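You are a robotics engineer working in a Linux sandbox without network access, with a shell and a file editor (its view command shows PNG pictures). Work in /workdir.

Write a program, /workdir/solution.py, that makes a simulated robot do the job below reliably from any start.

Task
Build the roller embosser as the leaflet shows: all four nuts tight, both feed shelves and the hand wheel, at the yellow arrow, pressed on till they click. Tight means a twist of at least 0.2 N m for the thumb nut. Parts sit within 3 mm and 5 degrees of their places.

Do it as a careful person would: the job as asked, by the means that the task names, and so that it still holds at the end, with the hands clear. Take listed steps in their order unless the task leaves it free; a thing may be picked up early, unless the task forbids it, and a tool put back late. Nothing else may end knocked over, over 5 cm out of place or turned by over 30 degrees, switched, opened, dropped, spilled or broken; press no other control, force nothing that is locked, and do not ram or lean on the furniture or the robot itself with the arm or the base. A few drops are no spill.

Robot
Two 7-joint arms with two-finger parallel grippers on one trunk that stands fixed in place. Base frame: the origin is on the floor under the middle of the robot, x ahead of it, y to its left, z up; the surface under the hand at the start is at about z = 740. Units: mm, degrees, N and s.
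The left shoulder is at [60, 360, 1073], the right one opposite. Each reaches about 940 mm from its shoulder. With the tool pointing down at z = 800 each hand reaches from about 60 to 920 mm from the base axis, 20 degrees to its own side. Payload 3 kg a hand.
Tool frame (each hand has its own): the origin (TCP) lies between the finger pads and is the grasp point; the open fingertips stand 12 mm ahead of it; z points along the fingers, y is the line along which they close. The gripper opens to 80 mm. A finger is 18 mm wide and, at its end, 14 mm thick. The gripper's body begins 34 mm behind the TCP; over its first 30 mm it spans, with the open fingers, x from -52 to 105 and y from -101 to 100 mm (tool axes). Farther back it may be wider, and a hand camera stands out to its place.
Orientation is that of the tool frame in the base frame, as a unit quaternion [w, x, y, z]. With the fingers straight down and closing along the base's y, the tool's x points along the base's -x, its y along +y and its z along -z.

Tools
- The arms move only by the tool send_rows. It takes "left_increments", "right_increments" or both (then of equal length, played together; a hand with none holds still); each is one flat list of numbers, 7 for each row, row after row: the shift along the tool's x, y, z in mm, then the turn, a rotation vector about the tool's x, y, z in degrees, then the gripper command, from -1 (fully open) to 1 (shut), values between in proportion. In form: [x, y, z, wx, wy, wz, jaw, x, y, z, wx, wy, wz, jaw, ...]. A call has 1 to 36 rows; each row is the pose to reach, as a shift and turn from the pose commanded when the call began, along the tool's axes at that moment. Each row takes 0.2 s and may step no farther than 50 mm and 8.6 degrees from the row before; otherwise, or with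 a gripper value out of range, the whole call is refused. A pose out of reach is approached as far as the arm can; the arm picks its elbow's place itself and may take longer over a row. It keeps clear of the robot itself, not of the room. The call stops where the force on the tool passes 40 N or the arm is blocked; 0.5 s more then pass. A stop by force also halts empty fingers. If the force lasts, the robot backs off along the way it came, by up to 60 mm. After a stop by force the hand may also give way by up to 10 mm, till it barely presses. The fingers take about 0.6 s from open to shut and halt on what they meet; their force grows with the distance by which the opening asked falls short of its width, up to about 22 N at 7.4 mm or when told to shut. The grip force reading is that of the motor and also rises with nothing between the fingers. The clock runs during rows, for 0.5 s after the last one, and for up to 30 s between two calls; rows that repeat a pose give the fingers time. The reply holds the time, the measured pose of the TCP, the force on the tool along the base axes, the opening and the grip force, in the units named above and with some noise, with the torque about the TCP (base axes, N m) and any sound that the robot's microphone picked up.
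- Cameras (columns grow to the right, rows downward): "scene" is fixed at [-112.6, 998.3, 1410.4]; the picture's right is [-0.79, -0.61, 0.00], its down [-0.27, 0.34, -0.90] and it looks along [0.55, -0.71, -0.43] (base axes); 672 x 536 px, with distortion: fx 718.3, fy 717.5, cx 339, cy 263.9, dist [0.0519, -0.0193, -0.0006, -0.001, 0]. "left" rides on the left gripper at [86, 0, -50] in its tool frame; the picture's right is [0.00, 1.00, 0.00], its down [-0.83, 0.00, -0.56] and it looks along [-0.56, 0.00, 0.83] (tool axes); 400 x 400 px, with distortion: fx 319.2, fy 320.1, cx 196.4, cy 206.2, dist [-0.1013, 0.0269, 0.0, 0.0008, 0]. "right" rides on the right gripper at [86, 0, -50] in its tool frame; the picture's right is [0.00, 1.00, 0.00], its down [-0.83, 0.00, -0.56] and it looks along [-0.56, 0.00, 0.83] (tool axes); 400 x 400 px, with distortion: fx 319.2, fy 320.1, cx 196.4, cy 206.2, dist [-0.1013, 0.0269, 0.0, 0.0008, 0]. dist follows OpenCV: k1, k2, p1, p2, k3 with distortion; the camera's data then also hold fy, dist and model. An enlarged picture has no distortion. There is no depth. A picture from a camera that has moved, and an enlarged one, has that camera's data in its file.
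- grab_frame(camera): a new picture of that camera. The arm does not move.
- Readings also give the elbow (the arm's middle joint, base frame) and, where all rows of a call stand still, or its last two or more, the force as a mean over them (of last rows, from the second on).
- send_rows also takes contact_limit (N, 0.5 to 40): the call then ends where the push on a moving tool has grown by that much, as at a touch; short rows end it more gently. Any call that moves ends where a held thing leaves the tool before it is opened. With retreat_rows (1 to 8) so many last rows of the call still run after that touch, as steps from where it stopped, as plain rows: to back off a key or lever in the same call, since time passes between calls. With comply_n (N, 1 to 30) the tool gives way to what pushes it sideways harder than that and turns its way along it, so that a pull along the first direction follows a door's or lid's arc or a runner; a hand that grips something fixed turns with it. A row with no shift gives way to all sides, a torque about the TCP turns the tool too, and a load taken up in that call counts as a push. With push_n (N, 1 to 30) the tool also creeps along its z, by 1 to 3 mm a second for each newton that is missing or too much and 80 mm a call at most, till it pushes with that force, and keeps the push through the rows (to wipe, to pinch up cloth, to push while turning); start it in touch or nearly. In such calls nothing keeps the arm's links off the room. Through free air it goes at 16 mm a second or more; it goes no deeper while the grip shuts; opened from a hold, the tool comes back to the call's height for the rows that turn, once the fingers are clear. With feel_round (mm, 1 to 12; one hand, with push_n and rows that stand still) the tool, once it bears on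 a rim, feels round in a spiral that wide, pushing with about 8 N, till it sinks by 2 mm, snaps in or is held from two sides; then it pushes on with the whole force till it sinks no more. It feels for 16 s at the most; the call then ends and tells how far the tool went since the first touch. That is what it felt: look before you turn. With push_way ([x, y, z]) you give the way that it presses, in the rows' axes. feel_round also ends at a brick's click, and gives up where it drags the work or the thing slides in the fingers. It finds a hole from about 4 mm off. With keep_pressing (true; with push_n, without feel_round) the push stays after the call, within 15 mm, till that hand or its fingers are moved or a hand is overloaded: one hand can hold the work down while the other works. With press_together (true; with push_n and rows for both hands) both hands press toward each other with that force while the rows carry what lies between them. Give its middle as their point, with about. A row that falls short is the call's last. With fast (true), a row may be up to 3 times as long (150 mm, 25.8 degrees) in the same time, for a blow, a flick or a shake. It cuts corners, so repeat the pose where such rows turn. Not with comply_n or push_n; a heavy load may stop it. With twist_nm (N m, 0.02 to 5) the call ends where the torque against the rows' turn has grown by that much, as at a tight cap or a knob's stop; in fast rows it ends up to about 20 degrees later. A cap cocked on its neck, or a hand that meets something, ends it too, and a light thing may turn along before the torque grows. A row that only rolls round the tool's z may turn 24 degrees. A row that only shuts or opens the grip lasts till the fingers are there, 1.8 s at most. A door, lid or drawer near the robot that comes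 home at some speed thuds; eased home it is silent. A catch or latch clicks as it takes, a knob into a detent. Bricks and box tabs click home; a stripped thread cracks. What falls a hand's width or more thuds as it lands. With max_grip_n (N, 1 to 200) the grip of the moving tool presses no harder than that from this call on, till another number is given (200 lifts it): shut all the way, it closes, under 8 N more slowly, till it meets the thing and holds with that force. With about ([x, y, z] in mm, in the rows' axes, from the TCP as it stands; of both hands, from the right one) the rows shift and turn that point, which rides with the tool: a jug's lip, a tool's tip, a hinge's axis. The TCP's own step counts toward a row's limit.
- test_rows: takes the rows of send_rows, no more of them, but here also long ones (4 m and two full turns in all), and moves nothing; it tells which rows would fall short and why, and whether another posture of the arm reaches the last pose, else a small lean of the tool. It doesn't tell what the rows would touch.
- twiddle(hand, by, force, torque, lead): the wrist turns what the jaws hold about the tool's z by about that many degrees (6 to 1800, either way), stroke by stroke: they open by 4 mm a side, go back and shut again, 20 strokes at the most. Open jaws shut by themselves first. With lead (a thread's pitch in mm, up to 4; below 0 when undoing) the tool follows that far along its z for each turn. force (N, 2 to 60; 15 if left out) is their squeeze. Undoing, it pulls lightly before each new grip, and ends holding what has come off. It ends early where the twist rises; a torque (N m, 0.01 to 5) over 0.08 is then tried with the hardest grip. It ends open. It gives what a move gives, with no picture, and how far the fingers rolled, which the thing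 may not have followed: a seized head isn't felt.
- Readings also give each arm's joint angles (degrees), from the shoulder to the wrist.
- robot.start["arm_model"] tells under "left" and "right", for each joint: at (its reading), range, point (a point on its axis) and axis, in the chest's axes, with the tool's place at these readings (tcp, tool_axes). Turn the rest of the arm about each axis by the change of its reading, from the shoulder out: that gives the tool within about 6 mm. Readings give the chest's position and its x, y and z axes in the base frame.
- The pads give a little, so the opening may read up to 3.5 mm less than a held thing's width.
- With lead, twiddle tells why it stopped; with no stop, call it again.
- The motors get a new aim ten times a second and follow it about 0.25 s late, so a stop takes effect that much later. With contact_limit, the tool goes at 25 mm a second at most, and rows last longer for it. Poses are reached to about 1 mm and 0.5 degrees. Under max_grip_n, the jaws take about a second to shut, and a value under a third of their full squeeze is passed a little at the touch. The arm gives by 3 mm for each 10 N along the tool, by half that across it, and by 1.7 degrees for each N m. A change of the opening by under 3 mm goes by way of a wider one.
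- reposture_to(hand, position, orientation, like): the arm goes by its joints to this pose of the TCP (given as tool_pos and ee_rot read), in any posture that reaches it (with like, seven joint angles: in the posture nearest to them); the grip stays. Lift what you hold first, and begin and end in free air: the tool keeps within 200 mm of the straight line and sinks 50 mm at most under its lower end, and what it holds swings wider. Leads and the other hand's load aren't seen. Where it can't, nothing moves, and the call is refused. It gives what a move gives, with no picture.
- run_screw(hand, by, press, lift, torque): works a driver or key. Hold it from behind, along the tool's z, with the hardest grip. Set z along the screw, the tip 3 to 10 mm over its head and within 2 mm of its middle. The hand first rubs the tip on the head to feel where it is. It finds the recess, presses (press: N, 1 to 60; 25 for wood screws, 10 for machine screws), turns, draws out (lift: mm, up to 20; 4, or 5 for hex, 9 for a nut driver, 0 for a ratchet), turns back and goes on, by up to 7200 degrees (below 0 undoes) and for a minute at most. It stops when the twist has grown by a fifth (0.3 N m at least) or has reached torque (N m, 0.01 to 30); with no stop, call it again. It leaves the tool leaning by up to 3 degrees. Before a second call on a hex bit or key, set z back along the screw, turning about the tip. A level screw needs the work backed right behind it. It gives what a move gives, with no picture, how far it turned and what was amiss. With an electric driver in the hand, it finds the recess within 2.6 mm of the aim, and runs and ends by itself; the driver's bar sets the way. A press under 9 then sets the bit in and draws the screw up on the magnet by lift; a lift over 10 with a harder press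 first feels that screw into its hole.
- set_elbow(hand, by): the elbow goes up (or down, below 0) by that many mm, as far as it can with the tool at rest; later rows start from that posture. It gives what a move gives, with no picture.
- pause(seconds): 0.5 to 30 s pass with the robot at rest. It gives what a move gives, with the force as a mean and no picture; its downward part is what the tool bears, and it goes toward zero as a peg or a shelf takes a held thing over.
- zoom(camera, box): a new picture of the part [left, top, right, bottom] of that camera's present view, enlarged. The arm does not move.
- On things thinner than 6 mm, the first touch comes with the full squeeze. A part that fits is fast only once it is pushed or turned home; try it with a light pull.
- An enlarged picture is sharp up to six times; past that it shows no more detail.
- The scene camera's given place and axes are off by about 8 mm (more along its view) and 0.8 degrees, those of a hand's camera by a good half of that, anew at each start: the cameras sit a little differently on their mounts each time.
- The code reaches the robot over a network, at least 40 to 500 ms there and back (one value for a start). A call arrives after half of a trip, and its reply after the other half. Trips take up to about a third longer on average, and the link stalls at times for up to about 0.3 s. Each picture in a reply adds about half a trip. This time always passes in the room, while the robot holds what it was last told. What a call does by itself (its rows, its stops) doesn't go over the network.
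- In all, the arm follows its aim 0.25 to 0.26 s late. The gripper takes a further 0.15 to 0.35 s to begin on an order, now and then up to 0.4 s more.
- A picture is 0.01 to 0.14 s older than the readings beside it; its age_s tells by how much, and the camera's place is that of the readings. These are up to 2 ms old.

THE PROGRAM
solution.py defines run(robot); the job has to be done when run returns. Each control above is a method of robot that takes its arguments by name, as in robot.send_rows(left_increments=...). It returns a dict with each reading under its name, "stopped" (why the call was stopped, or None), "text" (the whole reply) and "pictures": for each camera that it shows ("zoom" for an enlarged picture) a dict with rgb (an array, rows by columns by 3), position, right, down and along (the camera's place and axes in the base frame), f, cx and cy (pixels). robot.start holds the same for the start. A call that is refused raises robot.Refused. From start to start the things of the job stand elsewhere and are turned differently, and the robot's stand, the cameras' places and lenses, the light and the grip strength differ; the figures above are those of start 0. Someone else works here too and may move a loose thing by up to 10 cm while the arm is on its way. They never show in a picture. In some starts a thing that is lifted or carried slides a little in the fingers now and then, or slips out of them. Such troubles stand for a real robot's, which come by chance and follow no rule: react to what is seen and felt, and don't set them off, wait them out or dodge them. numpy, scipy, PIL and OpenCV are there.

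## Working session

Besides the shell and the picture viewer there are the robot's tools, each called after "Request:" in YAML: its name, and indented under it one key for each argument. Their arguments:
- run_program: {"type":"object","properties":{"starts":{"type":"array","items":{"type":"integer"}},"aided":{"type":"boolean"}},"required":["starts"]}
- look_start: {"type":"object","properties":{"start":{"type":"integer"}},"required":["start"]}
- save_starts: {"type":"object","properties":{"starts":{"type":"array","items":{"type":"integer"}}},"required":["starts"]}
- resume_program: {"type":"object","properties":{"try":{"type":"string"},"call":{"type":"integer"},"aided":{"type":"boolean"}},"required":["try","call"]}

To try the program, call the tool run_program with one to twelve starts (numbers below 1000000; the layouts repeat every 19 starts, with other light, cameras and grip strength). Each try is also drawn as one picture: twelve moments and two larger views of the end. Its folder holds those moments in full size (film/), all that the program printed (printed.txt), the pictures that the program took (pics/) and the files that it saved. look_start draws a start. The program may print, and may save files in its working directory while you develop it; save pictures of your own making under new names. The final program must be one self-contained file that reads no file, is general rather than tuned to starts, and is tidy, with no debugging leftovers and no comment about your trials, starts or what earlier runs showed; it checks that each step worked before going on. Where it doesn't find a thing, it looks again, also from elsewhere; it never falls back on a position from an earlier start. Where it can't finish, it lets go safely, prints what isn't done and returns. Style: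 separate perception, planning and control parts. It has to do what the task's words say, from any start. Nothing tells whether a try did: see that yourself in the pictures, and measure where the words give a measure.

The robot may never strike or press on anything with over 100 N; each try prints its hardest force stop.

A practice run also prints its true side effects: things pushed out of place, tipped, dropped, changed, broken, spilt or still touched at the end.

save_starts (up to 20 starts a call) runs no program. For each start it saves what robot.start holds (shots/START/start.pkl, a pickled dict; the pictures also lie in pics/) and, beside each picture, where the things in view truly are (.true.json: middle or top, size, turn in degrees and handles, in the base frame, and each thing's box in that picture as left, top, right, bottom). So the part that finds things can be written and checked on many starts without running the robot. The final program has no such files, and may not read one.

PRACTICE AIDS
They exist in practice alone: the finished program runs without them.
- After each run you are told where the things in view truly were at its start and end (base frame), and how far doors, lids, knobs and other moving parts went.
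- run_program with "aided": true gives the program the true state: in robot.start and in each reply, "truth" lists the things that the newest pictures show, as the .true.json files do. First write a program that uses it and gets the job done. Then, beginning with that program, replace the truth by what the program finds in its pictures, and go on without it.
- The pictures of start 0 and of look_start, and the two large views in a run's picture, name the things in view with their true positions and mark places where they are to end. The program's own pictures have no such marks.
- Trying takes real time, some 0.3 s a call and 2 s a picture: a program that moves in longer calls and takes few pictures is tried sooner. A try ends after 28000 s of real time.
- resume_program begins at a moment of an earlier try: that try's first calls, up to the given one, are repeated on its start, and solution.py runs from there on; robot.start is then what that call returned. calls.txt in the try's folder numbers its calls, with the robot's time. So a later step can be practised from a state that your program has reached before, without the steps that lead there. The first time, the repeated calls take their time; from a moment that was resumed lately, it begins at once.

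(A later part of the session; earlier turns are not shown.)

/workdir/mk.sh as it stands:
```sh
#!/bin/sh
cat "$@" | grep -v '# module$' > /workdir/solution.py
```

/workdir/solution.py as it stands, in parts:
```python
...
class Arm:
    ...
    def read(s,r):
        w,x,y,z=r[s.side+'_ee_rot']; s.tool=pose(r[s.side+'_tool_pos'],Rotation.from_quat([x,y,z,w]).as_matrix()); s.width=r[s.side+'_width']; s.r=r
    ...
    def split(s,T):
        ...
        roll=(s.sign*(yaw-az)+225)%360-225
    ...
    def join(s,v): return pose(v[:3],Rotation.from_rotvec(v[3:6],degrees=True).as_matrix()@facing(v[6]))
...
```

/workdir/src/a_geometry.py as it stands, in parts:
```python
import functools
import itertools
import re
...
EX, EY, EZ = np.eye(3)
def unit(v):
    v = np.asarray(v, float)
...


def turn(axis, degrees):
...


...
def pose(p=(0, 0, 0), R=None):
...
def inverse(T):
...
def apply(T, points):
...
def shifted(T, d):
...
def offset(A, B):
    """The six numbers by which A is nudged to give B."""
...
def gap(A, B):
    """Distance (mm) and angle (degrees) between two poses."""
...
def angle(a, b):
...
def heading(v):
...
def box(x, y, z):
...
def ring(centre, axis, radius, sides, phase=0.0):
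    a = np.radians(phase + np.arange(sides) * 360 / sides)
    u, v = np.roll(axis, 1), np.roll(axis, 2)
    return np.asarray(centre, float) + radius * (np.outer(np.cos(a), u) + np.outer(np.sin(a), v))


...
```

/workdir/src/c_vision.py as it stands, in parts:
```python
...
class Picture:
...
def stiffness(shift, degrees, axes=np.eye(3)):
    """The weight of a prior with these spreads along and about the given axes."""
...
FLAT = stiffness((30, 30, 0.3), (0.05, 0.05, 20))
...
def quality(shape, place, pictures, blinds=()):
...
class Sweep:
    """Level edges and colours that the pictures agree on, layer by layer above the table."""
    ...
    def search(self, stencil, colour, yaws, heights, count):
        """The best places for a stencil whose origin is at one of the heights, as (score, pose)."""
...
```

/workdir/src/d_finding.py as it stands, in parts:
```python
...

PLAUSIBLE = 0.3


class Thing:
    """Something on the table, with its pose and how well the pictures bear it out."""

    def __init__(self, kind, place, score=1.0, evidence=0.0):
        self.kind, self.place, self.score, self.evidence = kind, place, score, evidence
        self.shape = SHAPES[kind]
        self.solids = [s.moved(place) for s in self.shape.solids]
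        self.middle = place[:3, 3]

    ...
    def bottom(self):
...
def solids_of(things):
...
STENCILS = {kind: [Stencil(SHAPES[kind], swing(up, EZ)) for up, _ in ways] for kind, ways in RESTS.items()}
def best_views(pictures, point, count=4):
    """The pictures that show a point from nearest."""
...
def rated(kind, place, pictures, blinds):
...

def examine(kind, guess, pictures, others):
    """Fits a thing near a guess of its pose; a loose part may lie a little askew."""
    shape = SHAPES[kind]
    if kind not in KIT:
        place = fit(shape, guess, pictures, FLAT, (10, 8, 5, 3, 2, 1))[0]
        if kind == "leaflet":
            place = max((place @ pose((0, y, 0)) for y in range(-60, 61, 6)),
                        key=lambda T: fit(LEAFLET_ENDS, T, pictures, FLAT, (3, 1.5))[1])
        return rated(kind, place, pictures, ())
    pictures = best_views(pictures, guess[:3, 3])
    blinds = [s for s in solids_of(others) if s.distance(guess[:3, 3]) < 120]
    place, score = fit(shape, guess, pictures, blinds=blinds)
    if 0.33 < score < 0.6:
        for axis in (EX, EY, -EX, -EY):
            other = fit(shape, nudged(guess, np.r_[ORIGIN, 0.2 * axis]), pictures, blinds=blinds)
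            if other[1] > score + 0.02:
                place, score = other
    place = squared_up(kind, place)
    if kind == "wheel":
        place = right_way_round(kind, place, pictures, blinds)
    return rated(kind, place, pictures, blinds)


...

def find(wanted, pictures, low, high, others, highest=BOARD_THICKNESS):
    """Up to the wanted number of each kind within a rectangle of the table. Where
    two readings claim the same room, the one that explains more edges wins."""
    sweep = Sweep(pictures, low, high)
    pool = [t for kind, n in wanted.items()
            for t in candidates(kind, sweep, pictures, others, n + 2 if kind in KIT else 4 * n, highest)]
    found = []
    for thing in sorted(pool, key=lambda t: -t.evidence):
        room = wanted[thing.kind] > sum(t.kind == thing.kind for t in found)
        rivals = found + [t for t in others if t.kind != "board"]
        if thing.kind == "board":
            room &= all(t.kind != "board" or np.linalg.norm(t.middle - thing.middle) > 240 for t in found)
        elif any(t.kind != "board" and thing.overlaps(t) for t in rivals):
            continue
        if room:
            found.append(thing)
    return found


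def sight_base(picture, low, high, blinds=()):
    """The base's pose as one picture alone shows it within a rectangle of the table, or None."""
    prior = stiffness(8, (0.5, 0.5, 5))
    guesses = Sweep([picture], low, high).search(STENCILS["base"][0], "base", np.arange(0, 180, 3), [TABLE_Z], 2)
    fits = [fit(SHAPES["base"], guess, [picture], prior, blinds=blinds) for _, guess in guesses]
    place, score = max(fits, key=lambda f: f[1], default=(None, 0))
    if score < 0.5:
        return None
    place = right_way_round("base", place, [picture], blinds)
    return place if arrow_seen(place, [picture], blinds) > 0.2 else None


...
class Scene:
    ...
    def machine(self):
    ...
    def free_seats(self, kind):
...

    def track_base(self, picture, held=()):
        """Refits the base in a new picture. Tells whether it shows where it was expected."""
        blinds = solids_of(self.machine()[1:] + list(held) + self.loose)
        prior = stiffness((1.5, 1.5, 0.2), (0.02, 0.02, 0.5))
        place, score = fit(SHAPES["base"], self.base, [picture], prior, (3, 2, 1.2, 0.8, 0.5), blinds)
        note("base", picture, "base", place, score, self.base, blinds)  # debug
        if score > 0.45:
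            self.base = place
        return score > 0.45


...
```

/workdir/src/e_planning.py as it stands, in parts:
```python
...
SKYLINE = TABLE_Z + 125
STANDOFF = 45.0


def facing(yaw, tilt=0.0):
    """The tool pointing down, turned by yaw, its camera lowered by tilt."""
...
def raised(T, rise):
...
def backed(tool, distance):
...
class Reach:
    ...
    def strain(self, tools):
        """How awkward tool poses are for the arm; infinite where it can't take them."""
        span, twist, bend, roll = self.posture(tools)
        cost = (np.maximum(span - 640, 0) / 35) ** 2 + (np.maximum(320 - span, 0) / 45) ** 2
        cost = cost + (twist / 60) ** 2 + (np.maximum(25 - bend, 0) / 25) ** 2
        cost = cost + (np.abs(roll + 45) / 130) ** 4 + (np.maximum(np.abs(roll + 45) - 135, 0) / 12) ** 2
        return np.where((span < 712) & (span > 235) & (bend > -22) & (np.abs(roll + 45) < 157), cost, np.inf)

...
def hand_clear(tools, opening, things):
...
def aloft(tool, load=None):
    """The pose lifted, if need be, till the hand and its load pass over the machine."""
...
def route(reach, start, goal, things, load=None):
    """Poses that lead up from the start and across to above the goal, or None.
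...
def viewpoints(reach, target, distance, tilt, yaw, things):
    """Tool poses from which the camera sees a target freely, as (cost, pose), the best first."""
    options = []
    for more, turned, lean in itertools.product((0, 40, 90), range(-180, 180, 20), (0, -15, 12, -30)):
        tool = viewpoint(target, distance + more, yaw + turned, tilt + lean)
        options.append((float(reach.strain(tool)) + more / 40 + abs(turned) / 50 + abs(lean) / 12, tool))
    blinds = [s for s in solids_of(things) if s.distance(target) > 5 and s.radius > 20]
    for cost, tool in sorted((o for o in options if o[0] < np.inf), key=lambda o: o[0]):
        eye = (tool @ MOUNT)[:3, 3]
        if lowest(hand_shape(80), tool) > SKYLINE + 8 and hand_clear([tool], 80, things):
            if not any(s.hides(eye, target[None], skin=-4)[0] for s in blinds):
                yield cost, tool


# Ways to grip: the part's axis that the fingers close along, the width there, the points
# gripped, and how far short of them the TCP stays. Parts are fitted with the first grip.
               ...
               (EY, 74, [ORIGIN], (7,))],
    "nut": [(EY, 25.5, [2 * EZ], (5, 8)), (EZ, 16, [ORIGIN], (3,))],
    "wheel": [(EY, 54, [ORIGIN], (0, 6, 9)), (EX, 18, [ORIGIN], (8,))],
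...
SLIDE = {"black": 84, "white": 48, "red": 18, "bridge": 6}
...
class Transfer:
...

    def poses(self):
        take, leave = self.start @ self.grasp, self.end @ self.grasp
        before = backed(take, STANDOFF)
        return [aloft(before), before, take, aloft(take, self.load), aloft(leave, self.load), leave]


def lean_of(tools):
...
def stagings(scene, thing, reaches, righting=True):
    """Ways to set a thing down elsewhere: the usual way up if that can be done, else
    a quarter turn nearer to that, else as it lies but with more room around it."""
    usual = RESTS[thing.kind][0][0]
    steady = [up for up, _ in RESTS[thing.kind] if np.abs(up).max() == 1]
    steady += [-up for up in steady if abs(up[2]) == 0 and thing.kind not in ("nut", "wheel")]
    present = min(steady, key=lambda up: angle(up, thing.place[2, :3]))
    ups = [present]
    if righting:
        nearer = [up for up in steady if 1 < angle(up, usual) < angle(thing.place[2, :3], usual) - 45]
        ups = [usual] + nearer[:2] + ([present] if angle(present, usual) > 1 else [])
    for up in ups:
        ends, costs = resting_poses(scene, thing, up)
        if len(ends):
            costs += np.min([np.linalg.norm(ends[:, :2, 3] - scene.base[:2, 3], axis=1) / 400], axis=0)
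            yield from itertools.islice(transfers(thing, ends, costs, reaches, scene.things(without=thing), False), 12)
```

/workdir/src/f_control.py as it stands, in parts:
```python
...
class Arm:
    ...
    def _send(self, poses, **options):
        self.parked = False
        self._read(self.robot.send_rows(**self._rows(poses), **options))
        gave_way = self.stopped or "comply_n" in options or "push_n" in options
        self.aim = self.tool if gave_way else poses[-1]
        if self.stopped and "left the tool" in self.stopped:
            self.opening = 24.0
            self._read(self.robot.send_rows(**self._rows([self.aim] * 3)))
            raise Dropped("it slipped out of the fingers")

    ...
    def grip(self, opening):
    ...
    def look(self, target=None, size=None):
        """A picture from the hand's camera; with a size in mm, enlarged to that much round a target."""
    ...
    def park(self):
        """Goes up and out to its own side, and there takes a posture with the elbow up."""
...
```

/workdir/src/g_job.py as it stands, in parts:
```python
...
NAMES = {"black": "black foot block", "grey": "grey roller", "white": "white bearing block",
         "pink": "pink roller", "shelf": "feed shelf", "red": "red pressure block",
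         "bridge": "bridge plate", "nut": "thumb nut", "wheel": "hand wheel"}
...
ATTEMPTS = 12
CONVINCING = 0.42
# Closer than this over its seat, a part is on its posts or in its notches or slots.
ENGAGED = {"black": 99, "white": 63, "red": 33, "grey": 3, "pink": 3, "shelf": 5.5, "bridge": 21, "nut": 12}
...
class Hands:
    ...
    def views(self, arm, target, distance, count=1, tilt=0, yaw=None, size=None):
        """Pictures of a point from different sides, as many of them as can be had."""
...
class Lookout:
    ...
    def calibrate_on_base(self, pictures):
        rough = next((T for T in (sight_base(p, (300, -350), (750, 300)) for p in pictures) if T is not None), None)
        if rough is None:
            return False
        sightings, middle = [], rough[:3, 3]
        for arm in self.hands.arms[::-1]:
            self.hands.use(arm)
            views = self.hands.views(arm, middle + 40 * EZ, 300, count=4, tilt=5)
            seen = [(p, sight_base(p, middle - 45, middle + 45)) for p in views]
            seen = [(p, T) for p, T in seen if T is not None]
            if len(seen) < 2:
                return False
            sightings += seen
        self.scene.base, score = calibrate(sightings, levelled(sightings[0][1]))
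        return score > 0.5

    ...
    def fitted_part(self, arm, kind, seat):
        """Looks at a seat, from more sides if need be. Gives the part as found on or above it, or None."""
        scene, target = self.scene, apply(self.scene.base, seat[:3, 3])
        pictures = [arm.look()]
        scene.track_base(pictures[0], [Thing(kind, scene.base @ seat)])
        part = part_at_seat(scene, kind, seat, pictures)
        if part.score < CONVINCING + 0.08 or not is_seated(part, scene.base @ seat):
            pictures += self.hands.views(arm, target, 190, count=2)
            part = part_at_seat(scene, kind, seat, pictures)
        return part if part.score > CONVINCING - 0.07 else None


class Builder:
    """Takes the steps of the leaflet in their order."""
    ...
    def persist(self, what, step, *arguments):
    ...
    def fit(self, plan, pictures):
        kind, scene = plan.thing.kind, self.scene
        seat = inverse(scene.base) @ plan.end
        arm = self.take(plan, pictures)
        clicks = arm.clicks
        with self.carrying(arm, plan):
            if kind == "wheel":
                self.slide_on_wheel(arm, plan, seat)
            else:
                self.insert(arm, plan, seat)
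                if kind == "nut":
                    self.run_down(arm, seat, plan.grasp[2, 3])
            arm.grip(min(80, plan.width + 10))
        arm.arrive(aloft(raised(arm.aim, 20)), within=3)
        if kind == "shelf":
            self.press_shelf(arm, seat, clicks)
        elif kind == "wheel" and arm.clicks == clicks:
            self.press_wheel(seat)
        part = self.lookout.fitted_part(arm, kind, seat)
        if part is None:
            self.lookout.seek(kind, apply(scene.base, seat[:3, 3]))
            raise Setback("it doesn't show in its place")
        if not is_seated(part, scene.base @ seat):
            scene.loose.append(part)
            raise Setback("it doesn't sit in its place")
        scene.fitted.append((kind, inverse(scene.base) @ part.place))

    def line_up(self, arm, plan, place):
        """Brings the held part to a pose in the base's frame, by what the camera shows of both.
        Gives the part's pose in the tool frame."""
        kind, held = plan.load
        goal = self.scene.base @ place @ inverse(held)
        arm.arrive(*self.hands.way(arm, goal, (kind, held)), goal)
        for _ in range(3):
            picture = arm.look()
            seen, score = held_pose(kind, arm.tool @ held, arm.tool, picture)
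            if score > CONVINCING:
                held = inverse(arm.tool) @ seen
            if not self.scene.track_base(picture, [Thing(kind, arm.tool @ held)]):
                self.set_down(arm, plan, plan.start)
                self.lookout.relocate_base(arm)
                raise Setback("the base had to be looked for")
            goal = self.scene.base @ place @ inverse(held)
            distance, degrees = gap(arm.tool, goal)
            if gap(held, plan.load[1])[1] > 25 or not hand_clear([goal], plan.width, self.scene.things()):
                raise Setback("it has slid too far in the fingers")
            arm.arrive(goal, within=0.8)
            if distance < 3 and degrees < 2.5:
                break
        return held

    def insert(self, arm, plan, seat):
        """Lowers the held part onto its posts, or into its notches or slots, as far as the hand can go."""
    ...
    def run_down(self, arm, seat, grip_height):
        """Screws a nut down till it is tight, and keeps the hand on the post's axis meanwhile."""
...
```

```bash
cd /workdir; python - <<'E'
import re
def sub(f,a,b,n=1):
    s=open(f).read(); assert a in s,(f,a); open(f,'w').write(s.replace(a,b) if n==0 else s.replace(a,b,n))
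sub('src/a_geometry.py','import functools\n','import contextlib\nimport functools\n')
D='src/d_finding.py'
sub(D,'PLAUSIBLE = 0.3\n','# Scores from which a fit is worth a closer look, and from which it is believed.\nPLAUSIBLE, CONVINCING = 0.3, 0.42\nFINE = (2.5, 1.8, 1.2, 0.8, 0.5, 0.4)\n')
sub(D,'''score=1.0, evidence=0.0):
        self.kind, self.place, self.score, self.evidence = kind, place, score, evidence
''','''score=1.0, evidence=0.0, troubles=0):
        self.kind, self.place, self.score, self.evidence = kind, place, score, evidence
        self.troubles = troubles
''')
sub(D,'others, highest=BOARD_THICKNESS):','others, highest=BOARD_THICKNESS, mistakes=()):')
sub(D,'''    found = []
    for thing in sorted(pool''','''    pool = [t for t in pool if t.score > CONVINCING + 0.1
            or all(m.kind != t.kind or np.linalg.norm(m.middle - t.middle) > 12 for m in mistakes)]
    found = []
    for thing in sorted(pool''')
sub(D,'''def sight_base(''','''def find_again(thing, pictures, others):
    """A thing as new pictures show it near its last known pose, or None."""
    kind = thing.kind
    if not best_views(pictures, thing.middle):
        return None
    found = [examine(kind, thing.place, pictures, others)]
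    if found[0].score < 0.6:
        floor = max(BOARD_THICKNESS, thing.bottom() - TABLE_Z + 4)
        found += find({kind: 1}, pictures, thing.middle - 40, thing.middle + 40, others, floor)
    best = max(found, key=lambda t: t.score)
    if kind == "nut" and (best.score < 0.7 or best.place[2, 2] < 0.95):
        for tilt, yaw in [(0, 0), (180, 0), *itertools.product((25, 52, 90, 128), range(0, 360, 30))]:
            found.append(examine(kind, pose(best.middle, turn(EZ, yaw) @ turn(EY, tilt)), pictures, others, False))
    return max(found, key=lambda t: t.score * (t.bottom() > TABLE_Z - 4))


def confirmed(thing, pictures, latest, others):
    """A thing's pose with one more picture to go by, or None if that no longer shows it there."""
    blinds = [s for s in solids_of(others) if s.distance(thing.middle) < 120]
    place = fit(thing.shape, thing.place, [latest], stiffness(2, 3), FINE, blinds)[0]
    if rated(thing.kind, place, [latest], blinds).score < PLAUSIBLE or gap(place, thing.place)[0] > 5:
        return None
    return fit(thing.shape, place, [*pictures, latest, latest], stiffness(2, 3), FINE[2:], blinds)[0]


def sight_base(''')
sub(D,'def examine(kind, guess, pictures, others):','def examine(kind, guess, pictures, others, askew=True):')
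sub(D,'    if 0.33 < score < 0.6:','    if askew and 0.33 < score < 0.6:')
s=open(D).read(); i=s.index('    def track_base(')
s=s[:i]+'''    def wanted(self):
        return {kind: len(self.free_seats(kind)) for kind in KIT if self.free_seats(kind)}

    def neighbours(self, thing, radius):
        """The loose things near one, the nearest first."""
        near = [(t.shape.distance(apply(inverse(t.place), thing.middle[None])), t) for t in self.loose if t is not thing]
        return [t for distance, t in sorted(near, key=lambda n: n[0]) if distance < radius]

    def refresh(self, pictures, centre):
        """Refits the loose things round one as far as the pictures show them."""
        for old in self.neighbours(centre, 120):
            if old.kind != "nut" and len(best_views(pictures, old.middle)) > 1:
                new = examine(old.kind, old.place, pictures, self.things(without=old))
                if new.score > max(CONVINCING, old.score - 0.1):
                    new.troubles = old.troubles
                    self.loose[self.loose.index(old)] = new

    def track_base(self, pictures, held=()):
        """Refits the base in new pictures. Tells whether it shows where it was expected."""
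        blinds = solids_of(self.machine()[1:] + list(held) + self.loose)
        prior = stiffness((1.5, 1.5, 0.2), (0.02, 0.02, 0.5))
        place, score = fit(SHAPES["base"], self.base, pictures, prior, (3, 2, 1.2, 0.8, 0.5), blinds)
        if score > 0.45:
            self.base = place
        return score > 0.45

    def locate_base(self, pictures):
        """Searches for the base near where it stood. Tells whether it was found."""
        before, middle = self.base, self.base[:3, 3]
        guesses = Sweep(pictures, middle - 130, middle + 130).search(
            STENCILS["base"][0], "base", heading(before[:3, 0]) + np.arange(-60, 61, 3), [TABLE_Z], 3)
        for _, guess in guesses:
            self.base = fit(SHAPES["base"], guess, pictures, FLAT)[0]
            if self.track_base(pictures):
                return True
        self.base = before
        return False


def held_pose(kind, expected, tool, picture):
    """Fits a part that is in the fingers; it can only have slid or swung in the plane of the pads."""
    prior = stiffness((3, 0.8, 3), (0.7, 4, 0.7), tool[:3, :3])
    place, score = fit(SHAPES[kind], expected, [picture], prior, FINE)
    if score < 0.55:
        for x, z, swung in itertools.product((-6, 0, 6), (0, 6), (-10, 0, 10)):
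            guess = tool @ pose((x, 0, z), turn(EY, swung)) @ inverse(tool) @ expected
            other = fit(SHAPES[kind], guess, [picture], prior, FINE)
            if other[1] > score + 0.07:
                place, score = other
    return place, score


def part_at_seat(scene, kind, seat, pictures):
    """The best reading of a part that is on its seat, or has stopped short of it."""
    way, length = (EX, 20) if kind == "wheel" else (EZ, POST_TOP + 22 - seat[2, 3])
    prior = stiffness(1.2 + 4 * way, 4 - 2.5 * way, scene.base[:3, :3])
    blinds, best = solids_of(scene.things()), None
    for short in np.arange(0, length, 5):
        place = fit(SHAPES[kind], scene.base @ shifted(seat, short * way), pictures, prior, FINE, blinds)[0]
        part = rated(kind, place, pictures, blinds)
        if best is None or part.score > best.score + 0.06:
            best = part
    return best


def is_seated(part, place):
    distance, degrees = gap(part.place, place)
    return distance < 2.8 and degrees < 4.5
'''
open(D,'w').write(s)
E_='src/e_planning.py'
sub(E_,'STANDOFF = 45.0\n','STANDOFF = 45.0\nPOKE_GAP = 8.0\n')
sub(E_,'''        return np.where((span < 712) & (span > 235) & (bend > -22) & (np.abs(roll + 45) < 157), cost, np.inf)''','''        possible = (span < 712) & (span > 235) & (bend > -22) & (np.abs(roll + 45) < 157)
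        return np.where(possible & (self.sign * tools[..., 1, 3] > -380), cost, np.inf)''')
sub(E_,'''    options = []
    for more, turned, lean''','''    if yaw is None:
        yaw = heading(target - reach.shoulder) - 20 * reach.sign
    options = []
    for more, turned, lean''')
sub(E_,'''# Ways to grip:''','''def spread_views(reach, target, distance, tilt, yaw, things):
    """Viewpoints of a target whose lines of sight differ well from each other."""
    lines = []
    for _, tool in viewpoints(reach, target, distance, tilt, yaw, things):
        line = (tool @ MOUNT)[:3, 2]
        if all(angle(line, other) > 32 for other in lines):
            lines.append(line)
            yield tool


# Ways to grip:''')
sub(E_,'''(EZ, 16, [ORIGIN], (3,))],''','''(EZ, 16, [ORIGIN], (3,)),
            *((turn(EX, askew) @ EY, 29, [ORIGIN], (3, 6)) for askew in (22, -22, 55, -55))],''')
sub(E_,'''    def poses(self):
        take, leave = self.start @ self.grasp, self.end @ self.grasp
        before = backed(take, STANDOFF)
        return [aloft(before), before, take, aloft(take, self.load), aloft(leave, self.load), leave]
''','''    def way(self, tool, things):
        """All the poses that the tool passes from its present one on, or None."""
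        take, leave = self.start @ self.grasp, self.end @ self.grasp
        before = backed(take, STANDOFF)
        there, onward = route(self.reach, tool, before, things), route(self.reach, take, leave, things, self.load)
        return there and onward and [*there, before, take, *onward, leave]

    def holds(self, width):
        """Whether shut fingers that are this far apart have the thing between them."""
        least = 12 if self.thing.kind == "nut" and self.width > 26 else self.width - 4.5
        return max(least, 0.8) < width < self.width + 2.5
''')
s=open(E_).read()
s=s.replace('''            costs += np.min([np.linalg.norm(ends[:, :2, 3] - scene.base[:2, 3], axis=1) / 400], axis=0)''','''            costs += np.linalg.norm(ends[:, :2, 3] - scene.base[:2, 3], axis=1) / 400''')
s+='''

def release_height(kind, seated, opening, things):
    """How far above its seated pose the tool has to let go of a part, lest the hand meet the machine."""
    most = SLIDE.get(kind, 0)
    return next((rise for rise in range(0, most, 2) if hand_clear([raised(seated, rise - 3)], opening, things)), most)


def easiest(reaches, tools, usable):
    """Pairs of an arm and one of the tool poses that it can take, the easiest first."""
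    options = [(float(max(reach.strain(T), reach.strain(aloft(T)))) + n / 200, reach, T)
               for reach in reaches for n, T in enumerate(tools)]
    for cost, reach, tool in sorted(options, key=lambda o: o[0]):
        if cost < np.inf and usable(tool):
            yield reach, tool


def nut_grips(reaches, place, things):
    tools = [pose(place[:3, 3] + 7 * EZ, facing(yaw)) for yaw in range(0, 360, 20)]
    return easiest(reaches, tools, lambda tool: hand_clear([tool], 40, things))


def pokes(reaches, point, way, things):
    """Tool poses in which the shut fingertips stand just short of a point, to press it along a direction."""
    tip = box((-9.5, 9.5), (-14, 14), (11, 12)).corners
    tools = []
    for lean, yaw in [(0, a) for a in range(0, 360, 10)] if way[2] < -0.5 else itertools.product((25, 35), (0, 180)):
        R = turn(np.cross(way, EZ), lean) @ facing(heading(way) + yaw) if lean else facing(yaw)
        depth = tip @ R.T @ way
        tools.append(pose(point - POKE_GAP * way - R @ tip[depth > depth.max() - 0.3].mean(0), R))

    def usable(tool):
        ahead = POKE_GAP + 2 if way[2] < -0.5 else 3
        return hand_clear([tool, shifted(tool, ahead * way), raised(tool, 25), raised(tool, 50)], 0, things)

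    return easiest(reaches, tools, usable)
'''
open(E_,'w').write(s)
sub('src/a_geometry.py','''    u, v = np.roll(axis, 1), np.roll(axis, 2)
''','''    u = unit(np.cross(np.cross(axis, np.roll(axis, 1)), axis))
    v = np.cross(axis, u)
''')
sub('src/f_control.py','self.opening = 24.0','self.opening = min(80.0, self.width + 24)')
G='src/g_job.py'
sub(G,'CONVINCING = 0.42\n','')
sub(G,'''        rough = next((T for T in (sight_base(p, (300, -350), (750, 300)) for p in pictures) if T is not None), None)
        if rough is None:
            return False
        sightings, middle = [], rough[:3, 3]
''','''        seen = [(p, sight_base(p, (300, -350), (750, 300))) for p in pictures]
        seen = [rated("base", T, [p], ()) for p, T in seen if T is not None]
        if not seen:
            return False
        sightings, middle = [], max(seen, key=lambda t: t.evidence).middle
''')
sub(G,'''        pictures = [arm.look()]
        scene.track_base(pictures[0], [Thing(kind, scene.base @ seat)])
        part = part_at_seat(scene, kind, seat, pictures)
        if part.score < CONVINCING + 0.08 or not is_seated(part, scene.base @ seat):
            pictures += self.hands.views(arm, target, 190, count=2)
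            part = part_at_seat(scene, kind, seat, pictures)
''','''        pictures = [] if arm.parked else [arm.look()]
        for more in (0, 2) if pictures else (2,):
            pictures += self.hands.views(arm, target, 190, count=more) if more else []
            if not scene.track_base(pictures, [Thing(kind, scene.base @ seat)]) and more:
                scene.locate_base(pictures)
            part = part_at_seat(scene, kind, seat, pictures)
            if part.score > CONVINCING + 0.05 and is_seated(part, scene.base @ seat):
                break
''')
sub(G,'self.scene.track_base(picture, [','self.scene.track_base([picture], [')
sub(G,'''                self.insert(arm, plan, seat)
                if kind == "nut":
                    self.run_down(arm, seat, plan.grasp[2, 3])
            arm.grip(min(80, plan.width + 10))
''','''                self.insert(arm, plan, seat)
        if kind == "nut":
            with contextlib.suppress(Setback):
                self.run_down(arm, seat, plan.grasp[2, 3])
        arm.grip(min(80, plan.width + 10))
''')
E
cat > src/z_debug.py <<'E'


# ---------------- debugging harness (not part of the final program) ----------------
import pickle, time, traceback, builtins
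_LOG, _REC, _S = open("log.txt", "w"), open("rec.pkl", "wb"), dict(clock=0, n=0, truth=[], t0=time.time(), out=[])
def log(*a):
    _LOG.write(f"[{_S['clock']:.0f}] " + " ".join(str(x) for x in a) + "\n"); _LOG.flush()
def print(*a):
    log("PRINT", *a); s = " ".join(map(str, a))
    if not s.endswith(": fitted"): _S["out"].append(f"{_S['clock']:.0f} {s}"[:150])
def rec(tag, **k):
    pickle.dump(dict(tag=tag, clock=_S["clock"], **k), _REC); _REC.flush()
def r1(x): return np.round(np.asarray(x, float), 1).tolist()
def show(T): return f"{r1(T[:3,3])} y{heading(T[:3,0]):.1f} t{angle(T[:3,2],EZ):.1f}"
def dif(A, B, frame=np.eye(4)):
    x = offset(A, B); return f"{r1(x[:3] @ frame[:3,:3])}{r1(np.degrees(x[3:] @ frame[:3,:3]))}"
KN = {'embosser': 'base', 'black': 'black', 'white': 'white', 'red': 'red', 'grey': 'grey', 'pink': 'pink', 'cream': 'shelf', 'bridge': 'bridge', 'thumb': 'nut', 'hand': 'wheel'}
def tru(kind, p):
    c = [t for t in _S["truth"] if (KN.get(t["name"].split()[0]) == kind or kind in t["name"]) and "centre" in t]
    if not c: return ""
    t = min(c, key=lambda t: np.linalg.norm(np.array(t["centre"]) - p)); return f"TRUE{t['centre']} y{t.get('yaw')} t{t.get('tilt')}"
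def ids(ps): return [p.n for p in ps]
def things(ts): return [(t.kind, t.place, t.score) for t in ts]
class _Robot:
    def __init__(s, r): s._r, s.start, s.Refused = r, r.start, r.Refused
    def __getattr__(s, name):
        def call(**k):
            try: r = getattr(s._r, name)(**k)
            except s.Refused as e: log("REFUSED", name, str(e)[:300]); raise
            _S["clock"] = r.get("clock", _S["clock"])
            if name in ("grab_frame", "zoom"): _S["truth"] = r.get("truth", []); _S["n"] += 1; return r
            h = k.get("hand") or ("left" if "left_increments" in k else "right")
            if name == "test_rows":
                if "fall short" in r["text"]: log("  test", h, r["text"].replace("\n", " ")[:260])
                return r
            o = {a: (round(b, 1) if isinstance(b, float) else b) for a, b in k.items() if "incr" not in a and a not in ("hand", "position", "orientation", "like", "push_way")}
            rows = k.get(h + "_increments", [])
            extra = " | ".join(l for l in r["text"].split("\n") if not l.startswith(("left", "right", "chest", "clock", "stop")))
            log("   ", name[:4], h[0], len(rows) // 7, o or "", r[h + "_tool_pos"], "F", r[h + "_wrist_force"], "w", r[h + "_width"], "j", [int(j) for j in r[h + "_joint angles"]] if len(rows) != 7 else "", "STOP " + r["stopped"][:130].replace("the commanded pose now lies", "") if r.get("stopped") else "", extra[:260])
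            return r
        return call
_pinit = Picture.__init__
def _pi(s, data, camera, opening):
    _pinit(s, data, camera, opening); s.n = _S["n"]
    rec("pic", n=s.n, meta={k: v for k, v in data.items() if k != "rgb"}, opening=opening, cam=id(camera), error=camera.error, cast=camera.cast, truth=_S["truth"])
Picture.__init__ = _pi
def wrap(owner, name, after):
    f = owner[name] if isinstance(owner, dict) else getattr(owner, name)
    def g(*a, **k):
        t = time.time(); pre = getattr(a[0], "base", None); r = f(*a, **k); _S["dt"], _S["pre"] = round(time.time() - t), pre
        try: after(r, *a, **k)
        except Exception: log(traceback.format_exc())
        return r
    owner.__setitem__(name, g) if isinstance(owner, dict) else setattr(owner, name, g)
_G = globals()
def _cal(r, sightings, base):
    cams = list(dict.fromkeys(p.camera for p, _ in sightings))
    log("CAL", len(sightings), show(r[0]), round(r[1], 2), tru("base", r[0][:3, 3]), [dif(np.eye(4), c.error) for c in cams]); rec("cal", base=r[0], cams={id(c): (c.error, c.cast) for c in cams}, pics=ids(p for p, _ in sightings))
wrap(_G, "calibrate", _cal)
def _find(r, wanted, pictures, low, high, others, *a, **k):
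    log("FIND", f"{_S['dt']}s", wanted, ids(pictures), "; ".join(f"{t.kind} {t.score:.2f} {t.middle.round().astype(int).tolist()} t{angle(t.place[:3,2],EZ):.0f}" for t in r)); rec("find", wanted=wanted, pics=ids(pictures), low=low, high=high, others=things(others), found=things(r))
wrap(_G, "find", _find)
def _again(r, thing, pictures, others):
    log("AGAIN", thing.kind, f"{_S['dt']}s", ids(pictures), r and f"{r.score:.2f} {show(r.place)} d{dif(thing.place, r.place)}", tru(thing.kind, thing.middle)); rec("again", kind=thing.kind, old=thing.place, place=r and r.place, score=r and r.score, pics=ids(pictures), others=things(others))
wrap(_G, "find_again", _again)
def _conf(r, thing, pictures, latest, others):
    log("CONF", latest.n, None if r is None else dif(thing.place, r), tru(thing.kind, thing.middle)); rec("conf", kind=thing.kind, old=thing.place, place=r, pics=[latest.n], others=things(others))
wrap(_G, "confirmed", _conf)
def _held(r, kind, expected, tool, picture):
    log("HELD", kind, picture.n, round(r[1], 2), dif(expected, r[0], tool), show(r[0]), tru(kind, r[0][:3, 3])); rec("held", kind=kind, old=expected, place=r[0], score=r[1], tool=tool, pics=[picture.n], others=[])
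wrap(_G, "held_pose", _held)
def _track(r, scene, pictures, held=()):
    others = scene.machine()[1:] + list(held) + scene.loose
    log("BASE", ids(pictures), r, round(quality(SHAPES["base"], scene.base, pictures, solids_of(others)), 2), dif(_S["pre"], scene.base), show(scene.base), tru("base", scene.base[:3, 3])); rec("base", kind="base", place=scene.base, old=_S["pre"], pics=ids(pictures), others=things(others))
wrap(Scene, "track_base", _track)
def _seat(r, scene, kind, seat, pictures):
    log("SEAT", kind, ids(pictures), round(r.score, 2), dif(scene.base @ seat, r.place, scene.base), show(r.place), tru(kind, r.middle)); rec("seat", kind=kind, place=r.place, old=scene.base @ seat, score=r.score, pics=ids(pictures), others=things(scene.things()))
wrap(_G, "part_at_seat", _seat)
def _work(r, b, plans):
    log("PLAN", f"{_S['dt']}s", r and f"{r.thing.kind} arm{r.reach.sign} w{r.width}/{r.opening} lean {lean_of(r.start @ r.grasp):.0f}>{lean_of(r.end @ r.grasp):.0f} to {show(r.end)} grasp{r1(r.grasp[:3,3])}")
    if r is None: rec("noplan", base=b.scene.base, fitted=b.scene.fitted, furniture=things(b.scene.furniture), loose=things(b.scene.loose), cradles=things(b.scene.cradles))
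wrap(Builder, "workable", _work)
_run = run
def run(robot):
    try: _run(_Robot(robot))
    except Exception: _S["out"].append(traceback.format_exc()[-900:]); log(traceback.format_exc())
    builtins.print("\n".join(_S["out"][-8:]), f"| {_S['clock']:.0f}s sim, {time.time() - _S['t0']:.0f}s real, {_S['n']} pics")
E
cat > dev.sh <<'E'
#!/bin/sh
cd /workdir; ./mk.sh src/[a-g]_*.py src/z_debug.py "$@"; python -m pyflakes solution.py 2>/dev/null | head; cd tmp && python -c "
import sys; sys.path.insert(0,'..'); import solution"
E
chmod +x dev.sh
cat > exp/short.py <<'E'
def _build(self):
    self.hands.park()
    self.persist("finding the kit", self.lookout.get_bearings)
    for kind in ("black", "black", "grey", "white", "white", "pink", "wheel"):
        self.persist(NAMES[kind], self.fit_next, kind)
    self.hands.park()
Builder.build = _build
ATTEMPTS = 3
E
time ./dev.sh exp/short.py; df -h /workdir | tail -1
```

```text
/dev/vda        252G  1.6G   80G   2% /
real	0m2.582s
user	0m1.497s
sys	0m0.152s
```

Request:
run_program:
  starts: [1,13,6]
  aided: true

```text
start 1: the program ran to its end; ended at 309 s after 185 calls; force stops 0; side effects: none; picture: runs/017_start1/film.png
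truly, at the start (base frame, mm): embosser base middle [536.0, 10.0, 800.0], turned -89.0 degrees; black foot block middle [683.0, 375.0, 766.0], turned -173.0 degrees; white bearing block middle [602.0, 443.0, 755.0], turned -127.0 degrees; red pressure block middle [379.0, 444.0, 746.0], turned -144.0 degrees; black foot block middle [681.0, -51.0, 758.0], turned 177.0 degrees; white bearing block middle [755.0, 250.0, 755.0], turned 120.0 degrees; red pressure block middle [517.0, 375.0, 754.0], turned -141.0 degrees; grey rubber roller middle [409.0, -263.0, 767.0], turned -180.0 degrees; pink star roller middle [474.0, -274.0, 767.0], turned -180.0 degrees; bridge plate middle [705.0, -337.0, 760.0], turned -92.0 degrees; cream feed shelf middle [364.0, 346.0, 773.0], turned 83.0 degrees; cream feed shelf middle [394.0, -51.0, 773.0], turned -120.0 degrees; thumb nut middle [668.0, 292.0, 756.0], turned 120.0 degrees; thumb nut middle [615.0, 190.0, 756.0], turned 80.0 degrees; thumb nut middle [539.0, 295.0, 756.0], turned -89.0 degrees; thumb nut middle [498.0, 147.0, 756.0], turned -76.0 degrees
truly, at the end (base frame, mm): embosser base middle [536.0, 10.0, 800.0], turned -89.0 degrees; black foot block middle [534.0, 90.0, 776.0], turned -89.0 degrees; white bearing block middle [602.0, 443.0, 755.0], turned -127.0 degrees; red pressure block middle [379.0, 444.0, 746.0], turned -144.0 degrees; black foot block middle [681.0, -51.0, 758.0], turned 177.0 degrees; white bearing block middle [755.0, 250.0, 755.0], turned 120.0 degrees; red pressure block middle [517.0, 375.0, 754.0], turned -141.0 degrees; grey rubber roller middle [409.0, -263.0, 767.0], turned -180.0 degrees; pink star roller middle [474.0, -274.0, 767.0], turned -180.0 degrees; bridge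 plate middle [705.0, -337.0, 760.0], turned -92.0 degrees; cream feed shelf middle [364.0, 346.0, 773.0], turned 83.0 degrees; cream feed shelf middle [394.0, -51.0, 773.0], turned -120.0 degrees; thumb nut middle [668.0, 292.0, 756.0], turned 120.0 degrees; thumb nut middle [615.0, 190.0, 756.0], turned 80.0 degrees; thumb nut middle [539.0, 295.0, 756.0], turned -89.0 degrees; thumb nut middle [498.0, 147.0, 756.0], turned -76.0 degrees
226 black foot block: it is not where it was seen
260 black foot block: it is not where it was seen
292 black foot block: it is not where it was seen
308 Not finished: black foot block: it did not work in 3 attempts. Still to fit: 1 x black foot block, 1 x grey roller, 2 x white bearing block, 1 x p | 308s sim, 339s real, 30 pics

start 13: the program ran to its end; ended at 639 s after 400 calls; force stops 0; side effects: none; picture: runs/017_start13/film.png
truly, at the start (base frame, mm): embosser base middle [550.0, -147.0, 800.0], turned 76.0 degrees; black foot block middle [804.0, 165.0, 764.0], turned 57.0 degrees; white bearing block middle [532.0, 307.0, 755.0], turned -156.0 degrees; red pressure block middle [687.0, 33.0, 754.0], turned -90.0 degrees; black foot block middle [673.0, 124.0, 766.0], turned -137.0 degrees; white bearing block middle [767.0, 265.0, 755.0], turned -126.0 degrees; red pressure block middle [658.0, 287.0, 746.0], turned -65.0 degrees; grey rubber roller middle [521.0, -478.0, 767.0], turned -171.0 degrees; pink star roller middle [587.0, -479.0, 767.0], turned -171.0 degrees; bridge plate middle [767.0, -424.0, 762.0], turned 94.0 degrees; cream feed shelf middle [513.0, 90.0, 777.0], turned 13.0 degrees; cream feed shelf middle [756.0, -205.0, 773.0], turned -91.0 degrees; thumb nut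 middle [799.0, 59.0, 751.0], turned 36.0 degrees; thumb nut middle [700.0, -114.0, 748.0], turned 125.0 degrees; thumb nut middle [611.0, 69.0, 756.0], turned 161.0 degrees; thumb nut middle [592.0, 25.0, 756.0], turned 90.0 degrees
truly, at the end (base frame, mm): embosser base middle [550.0, -147.0, 800.0], turned 76.0 degrees; black foot block middle [530.0, -224.0, 776.0], turned 76.0 degrees; white bearing block middle [571.0, -69.0, 809.0], turned -105.0 degrees; red pressure block middle [687.0, 33.0, 754.0], turned -90.0 degrees; black foot block middle [571.0, -69.0, 776.0], turned -105.0 degrees; white bearing block middle [531.0, -225.0, 809.0], turned -104.0 degrees; red pressure block middle [658.0, 287.0, 746.0], turned -65.0 degrees; grey rubber roller middle [550.0, -148.0, 788.0], turned 165.0 degrees; pink star roller middle [553.0, -138.0, 819.0], turned -15.0 degrees; bridge plate middle [767.0, -424.0, 762.0], turned 94.0 degrees; cream feed shelf middle [512.0, 90.0, 777.0], turned 13.0 degrees; cream feed shelf middle [756.0, -205.0, 773.0], turned -91.0 degrees; thumb nut middle [799.0, 59.0, 751.0], turned 36.0 degrees; thumb nut middle [700.0, -114.0, 748.0], turned 125.0 degrees; thumb nut middle [611.0, 69.0, 756.0], turned 161.0 degrees; thumb nut middle [592.0, 25.0, 756.0], turned 90.0 degrees
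639 The embosser is built. | 639s sim, 609s real, 53 pics

start 6: the program ran to its end; ended at 733 s after 484 calls; force stops 0; side effects: none; picture: runs/017_start6/film.png
truly, at the start (base frame, mm): embosser base middle [503.0, -58.0, 800.0], turned 15.0 degrees; black foot block middle [825.0, 251.0, 758.0], turned -167.0 degrees; white bearing block middle [690.0, 250.0, 763.0], turned -90.0 degrees; red pressure block middle [641.0, 96.0, 754.0], turned -5.0 degrees; black foot block middle [707.0, 386.0, 758.0], turned -127.0 degrees; white bearing block middle [605.0, 314.0, 763.0], turned -108.0 degrees; red pressure block middle [574.0, 444.0, 746.0], turned 28.0 degrees; grey rubber roller middle [461.0, -310.0, 767.0], turned -180.0 degrees; pink star roller middle [526.0, -321.0, 767.0], turned -180.0 degrees; bridge plate middle [756.0, -371.0, 761.0], turned -54.0 degrees; cream feed shelf middle [455.0, 277.0, 777.0], turned -177.0 degrees; cream feed shelf middle [433.0, 128.0, 777.0], turned -57.0 degrees; thumb nut middle [726.0, 130.0, 756.0], turned -171.0 degrees; thumb nut middle [695.0, 67.0, 752.0], turned 3.0 degrees; thumb nut middle [598.0, 125.0, 756.0], turned 90.0 degrees; thumb nut middle [542.0, 125.0, 756.0], turned 90.0 degrees
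truly, at the end (base frame, mm): embosser base middle [503.0, -58.0, 800.0], turned 15.0 degrees; black foot block middle [580.0, -37.0, 776.0], turned -165.0 degrees; white bearing block middle [425.0, -78.0, 809.0], turned -165.0 degrees; red pressure block middle [641.0, 96.0, 754.0], turned -5.0 degrees; black foot block middle [426.0, -78.0, 776.0], turned -165.0 degrees; white bearing block middle [581.0, -37.0, 809.0], turned -166.0 degrees; red pressure block middle [574.0, 444.0, 746.0], turned 28.0 degrees; grey rubber roller middle [503.0, -58.0, 788.0], turned 105.0 degrees; pink star roller middle [512.0, -56.0, 819.0], turned -76.0 degrees; bridge plate middle [755.0, -371.0, 761.0], turned -54.0 degrees; cream feed shelf middle [455.0, 277.0, 777.0], turned -177.0 degrees; cream feed shelf middle [433.0, 128.0, 777.0], turned -57.0 degrees; thumb nut middle [726.0, 130.0, 756.0], turned -171.0 degrees; thumb nut middle [695.0, 67.0, 752.0], turned 3.0 degrees; thumb nut middle [598.0, 125.0, 756.0], turned 90.0 degrees; thumb nut middle [542.0, 125.0, 756.0], turned 90.0 degrees
251 black foot block: it has been moved
310 black foot block: moving a white bearing block out of its way
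733 The embosser is built. | 733s sim, 739s real, 59 pics
```

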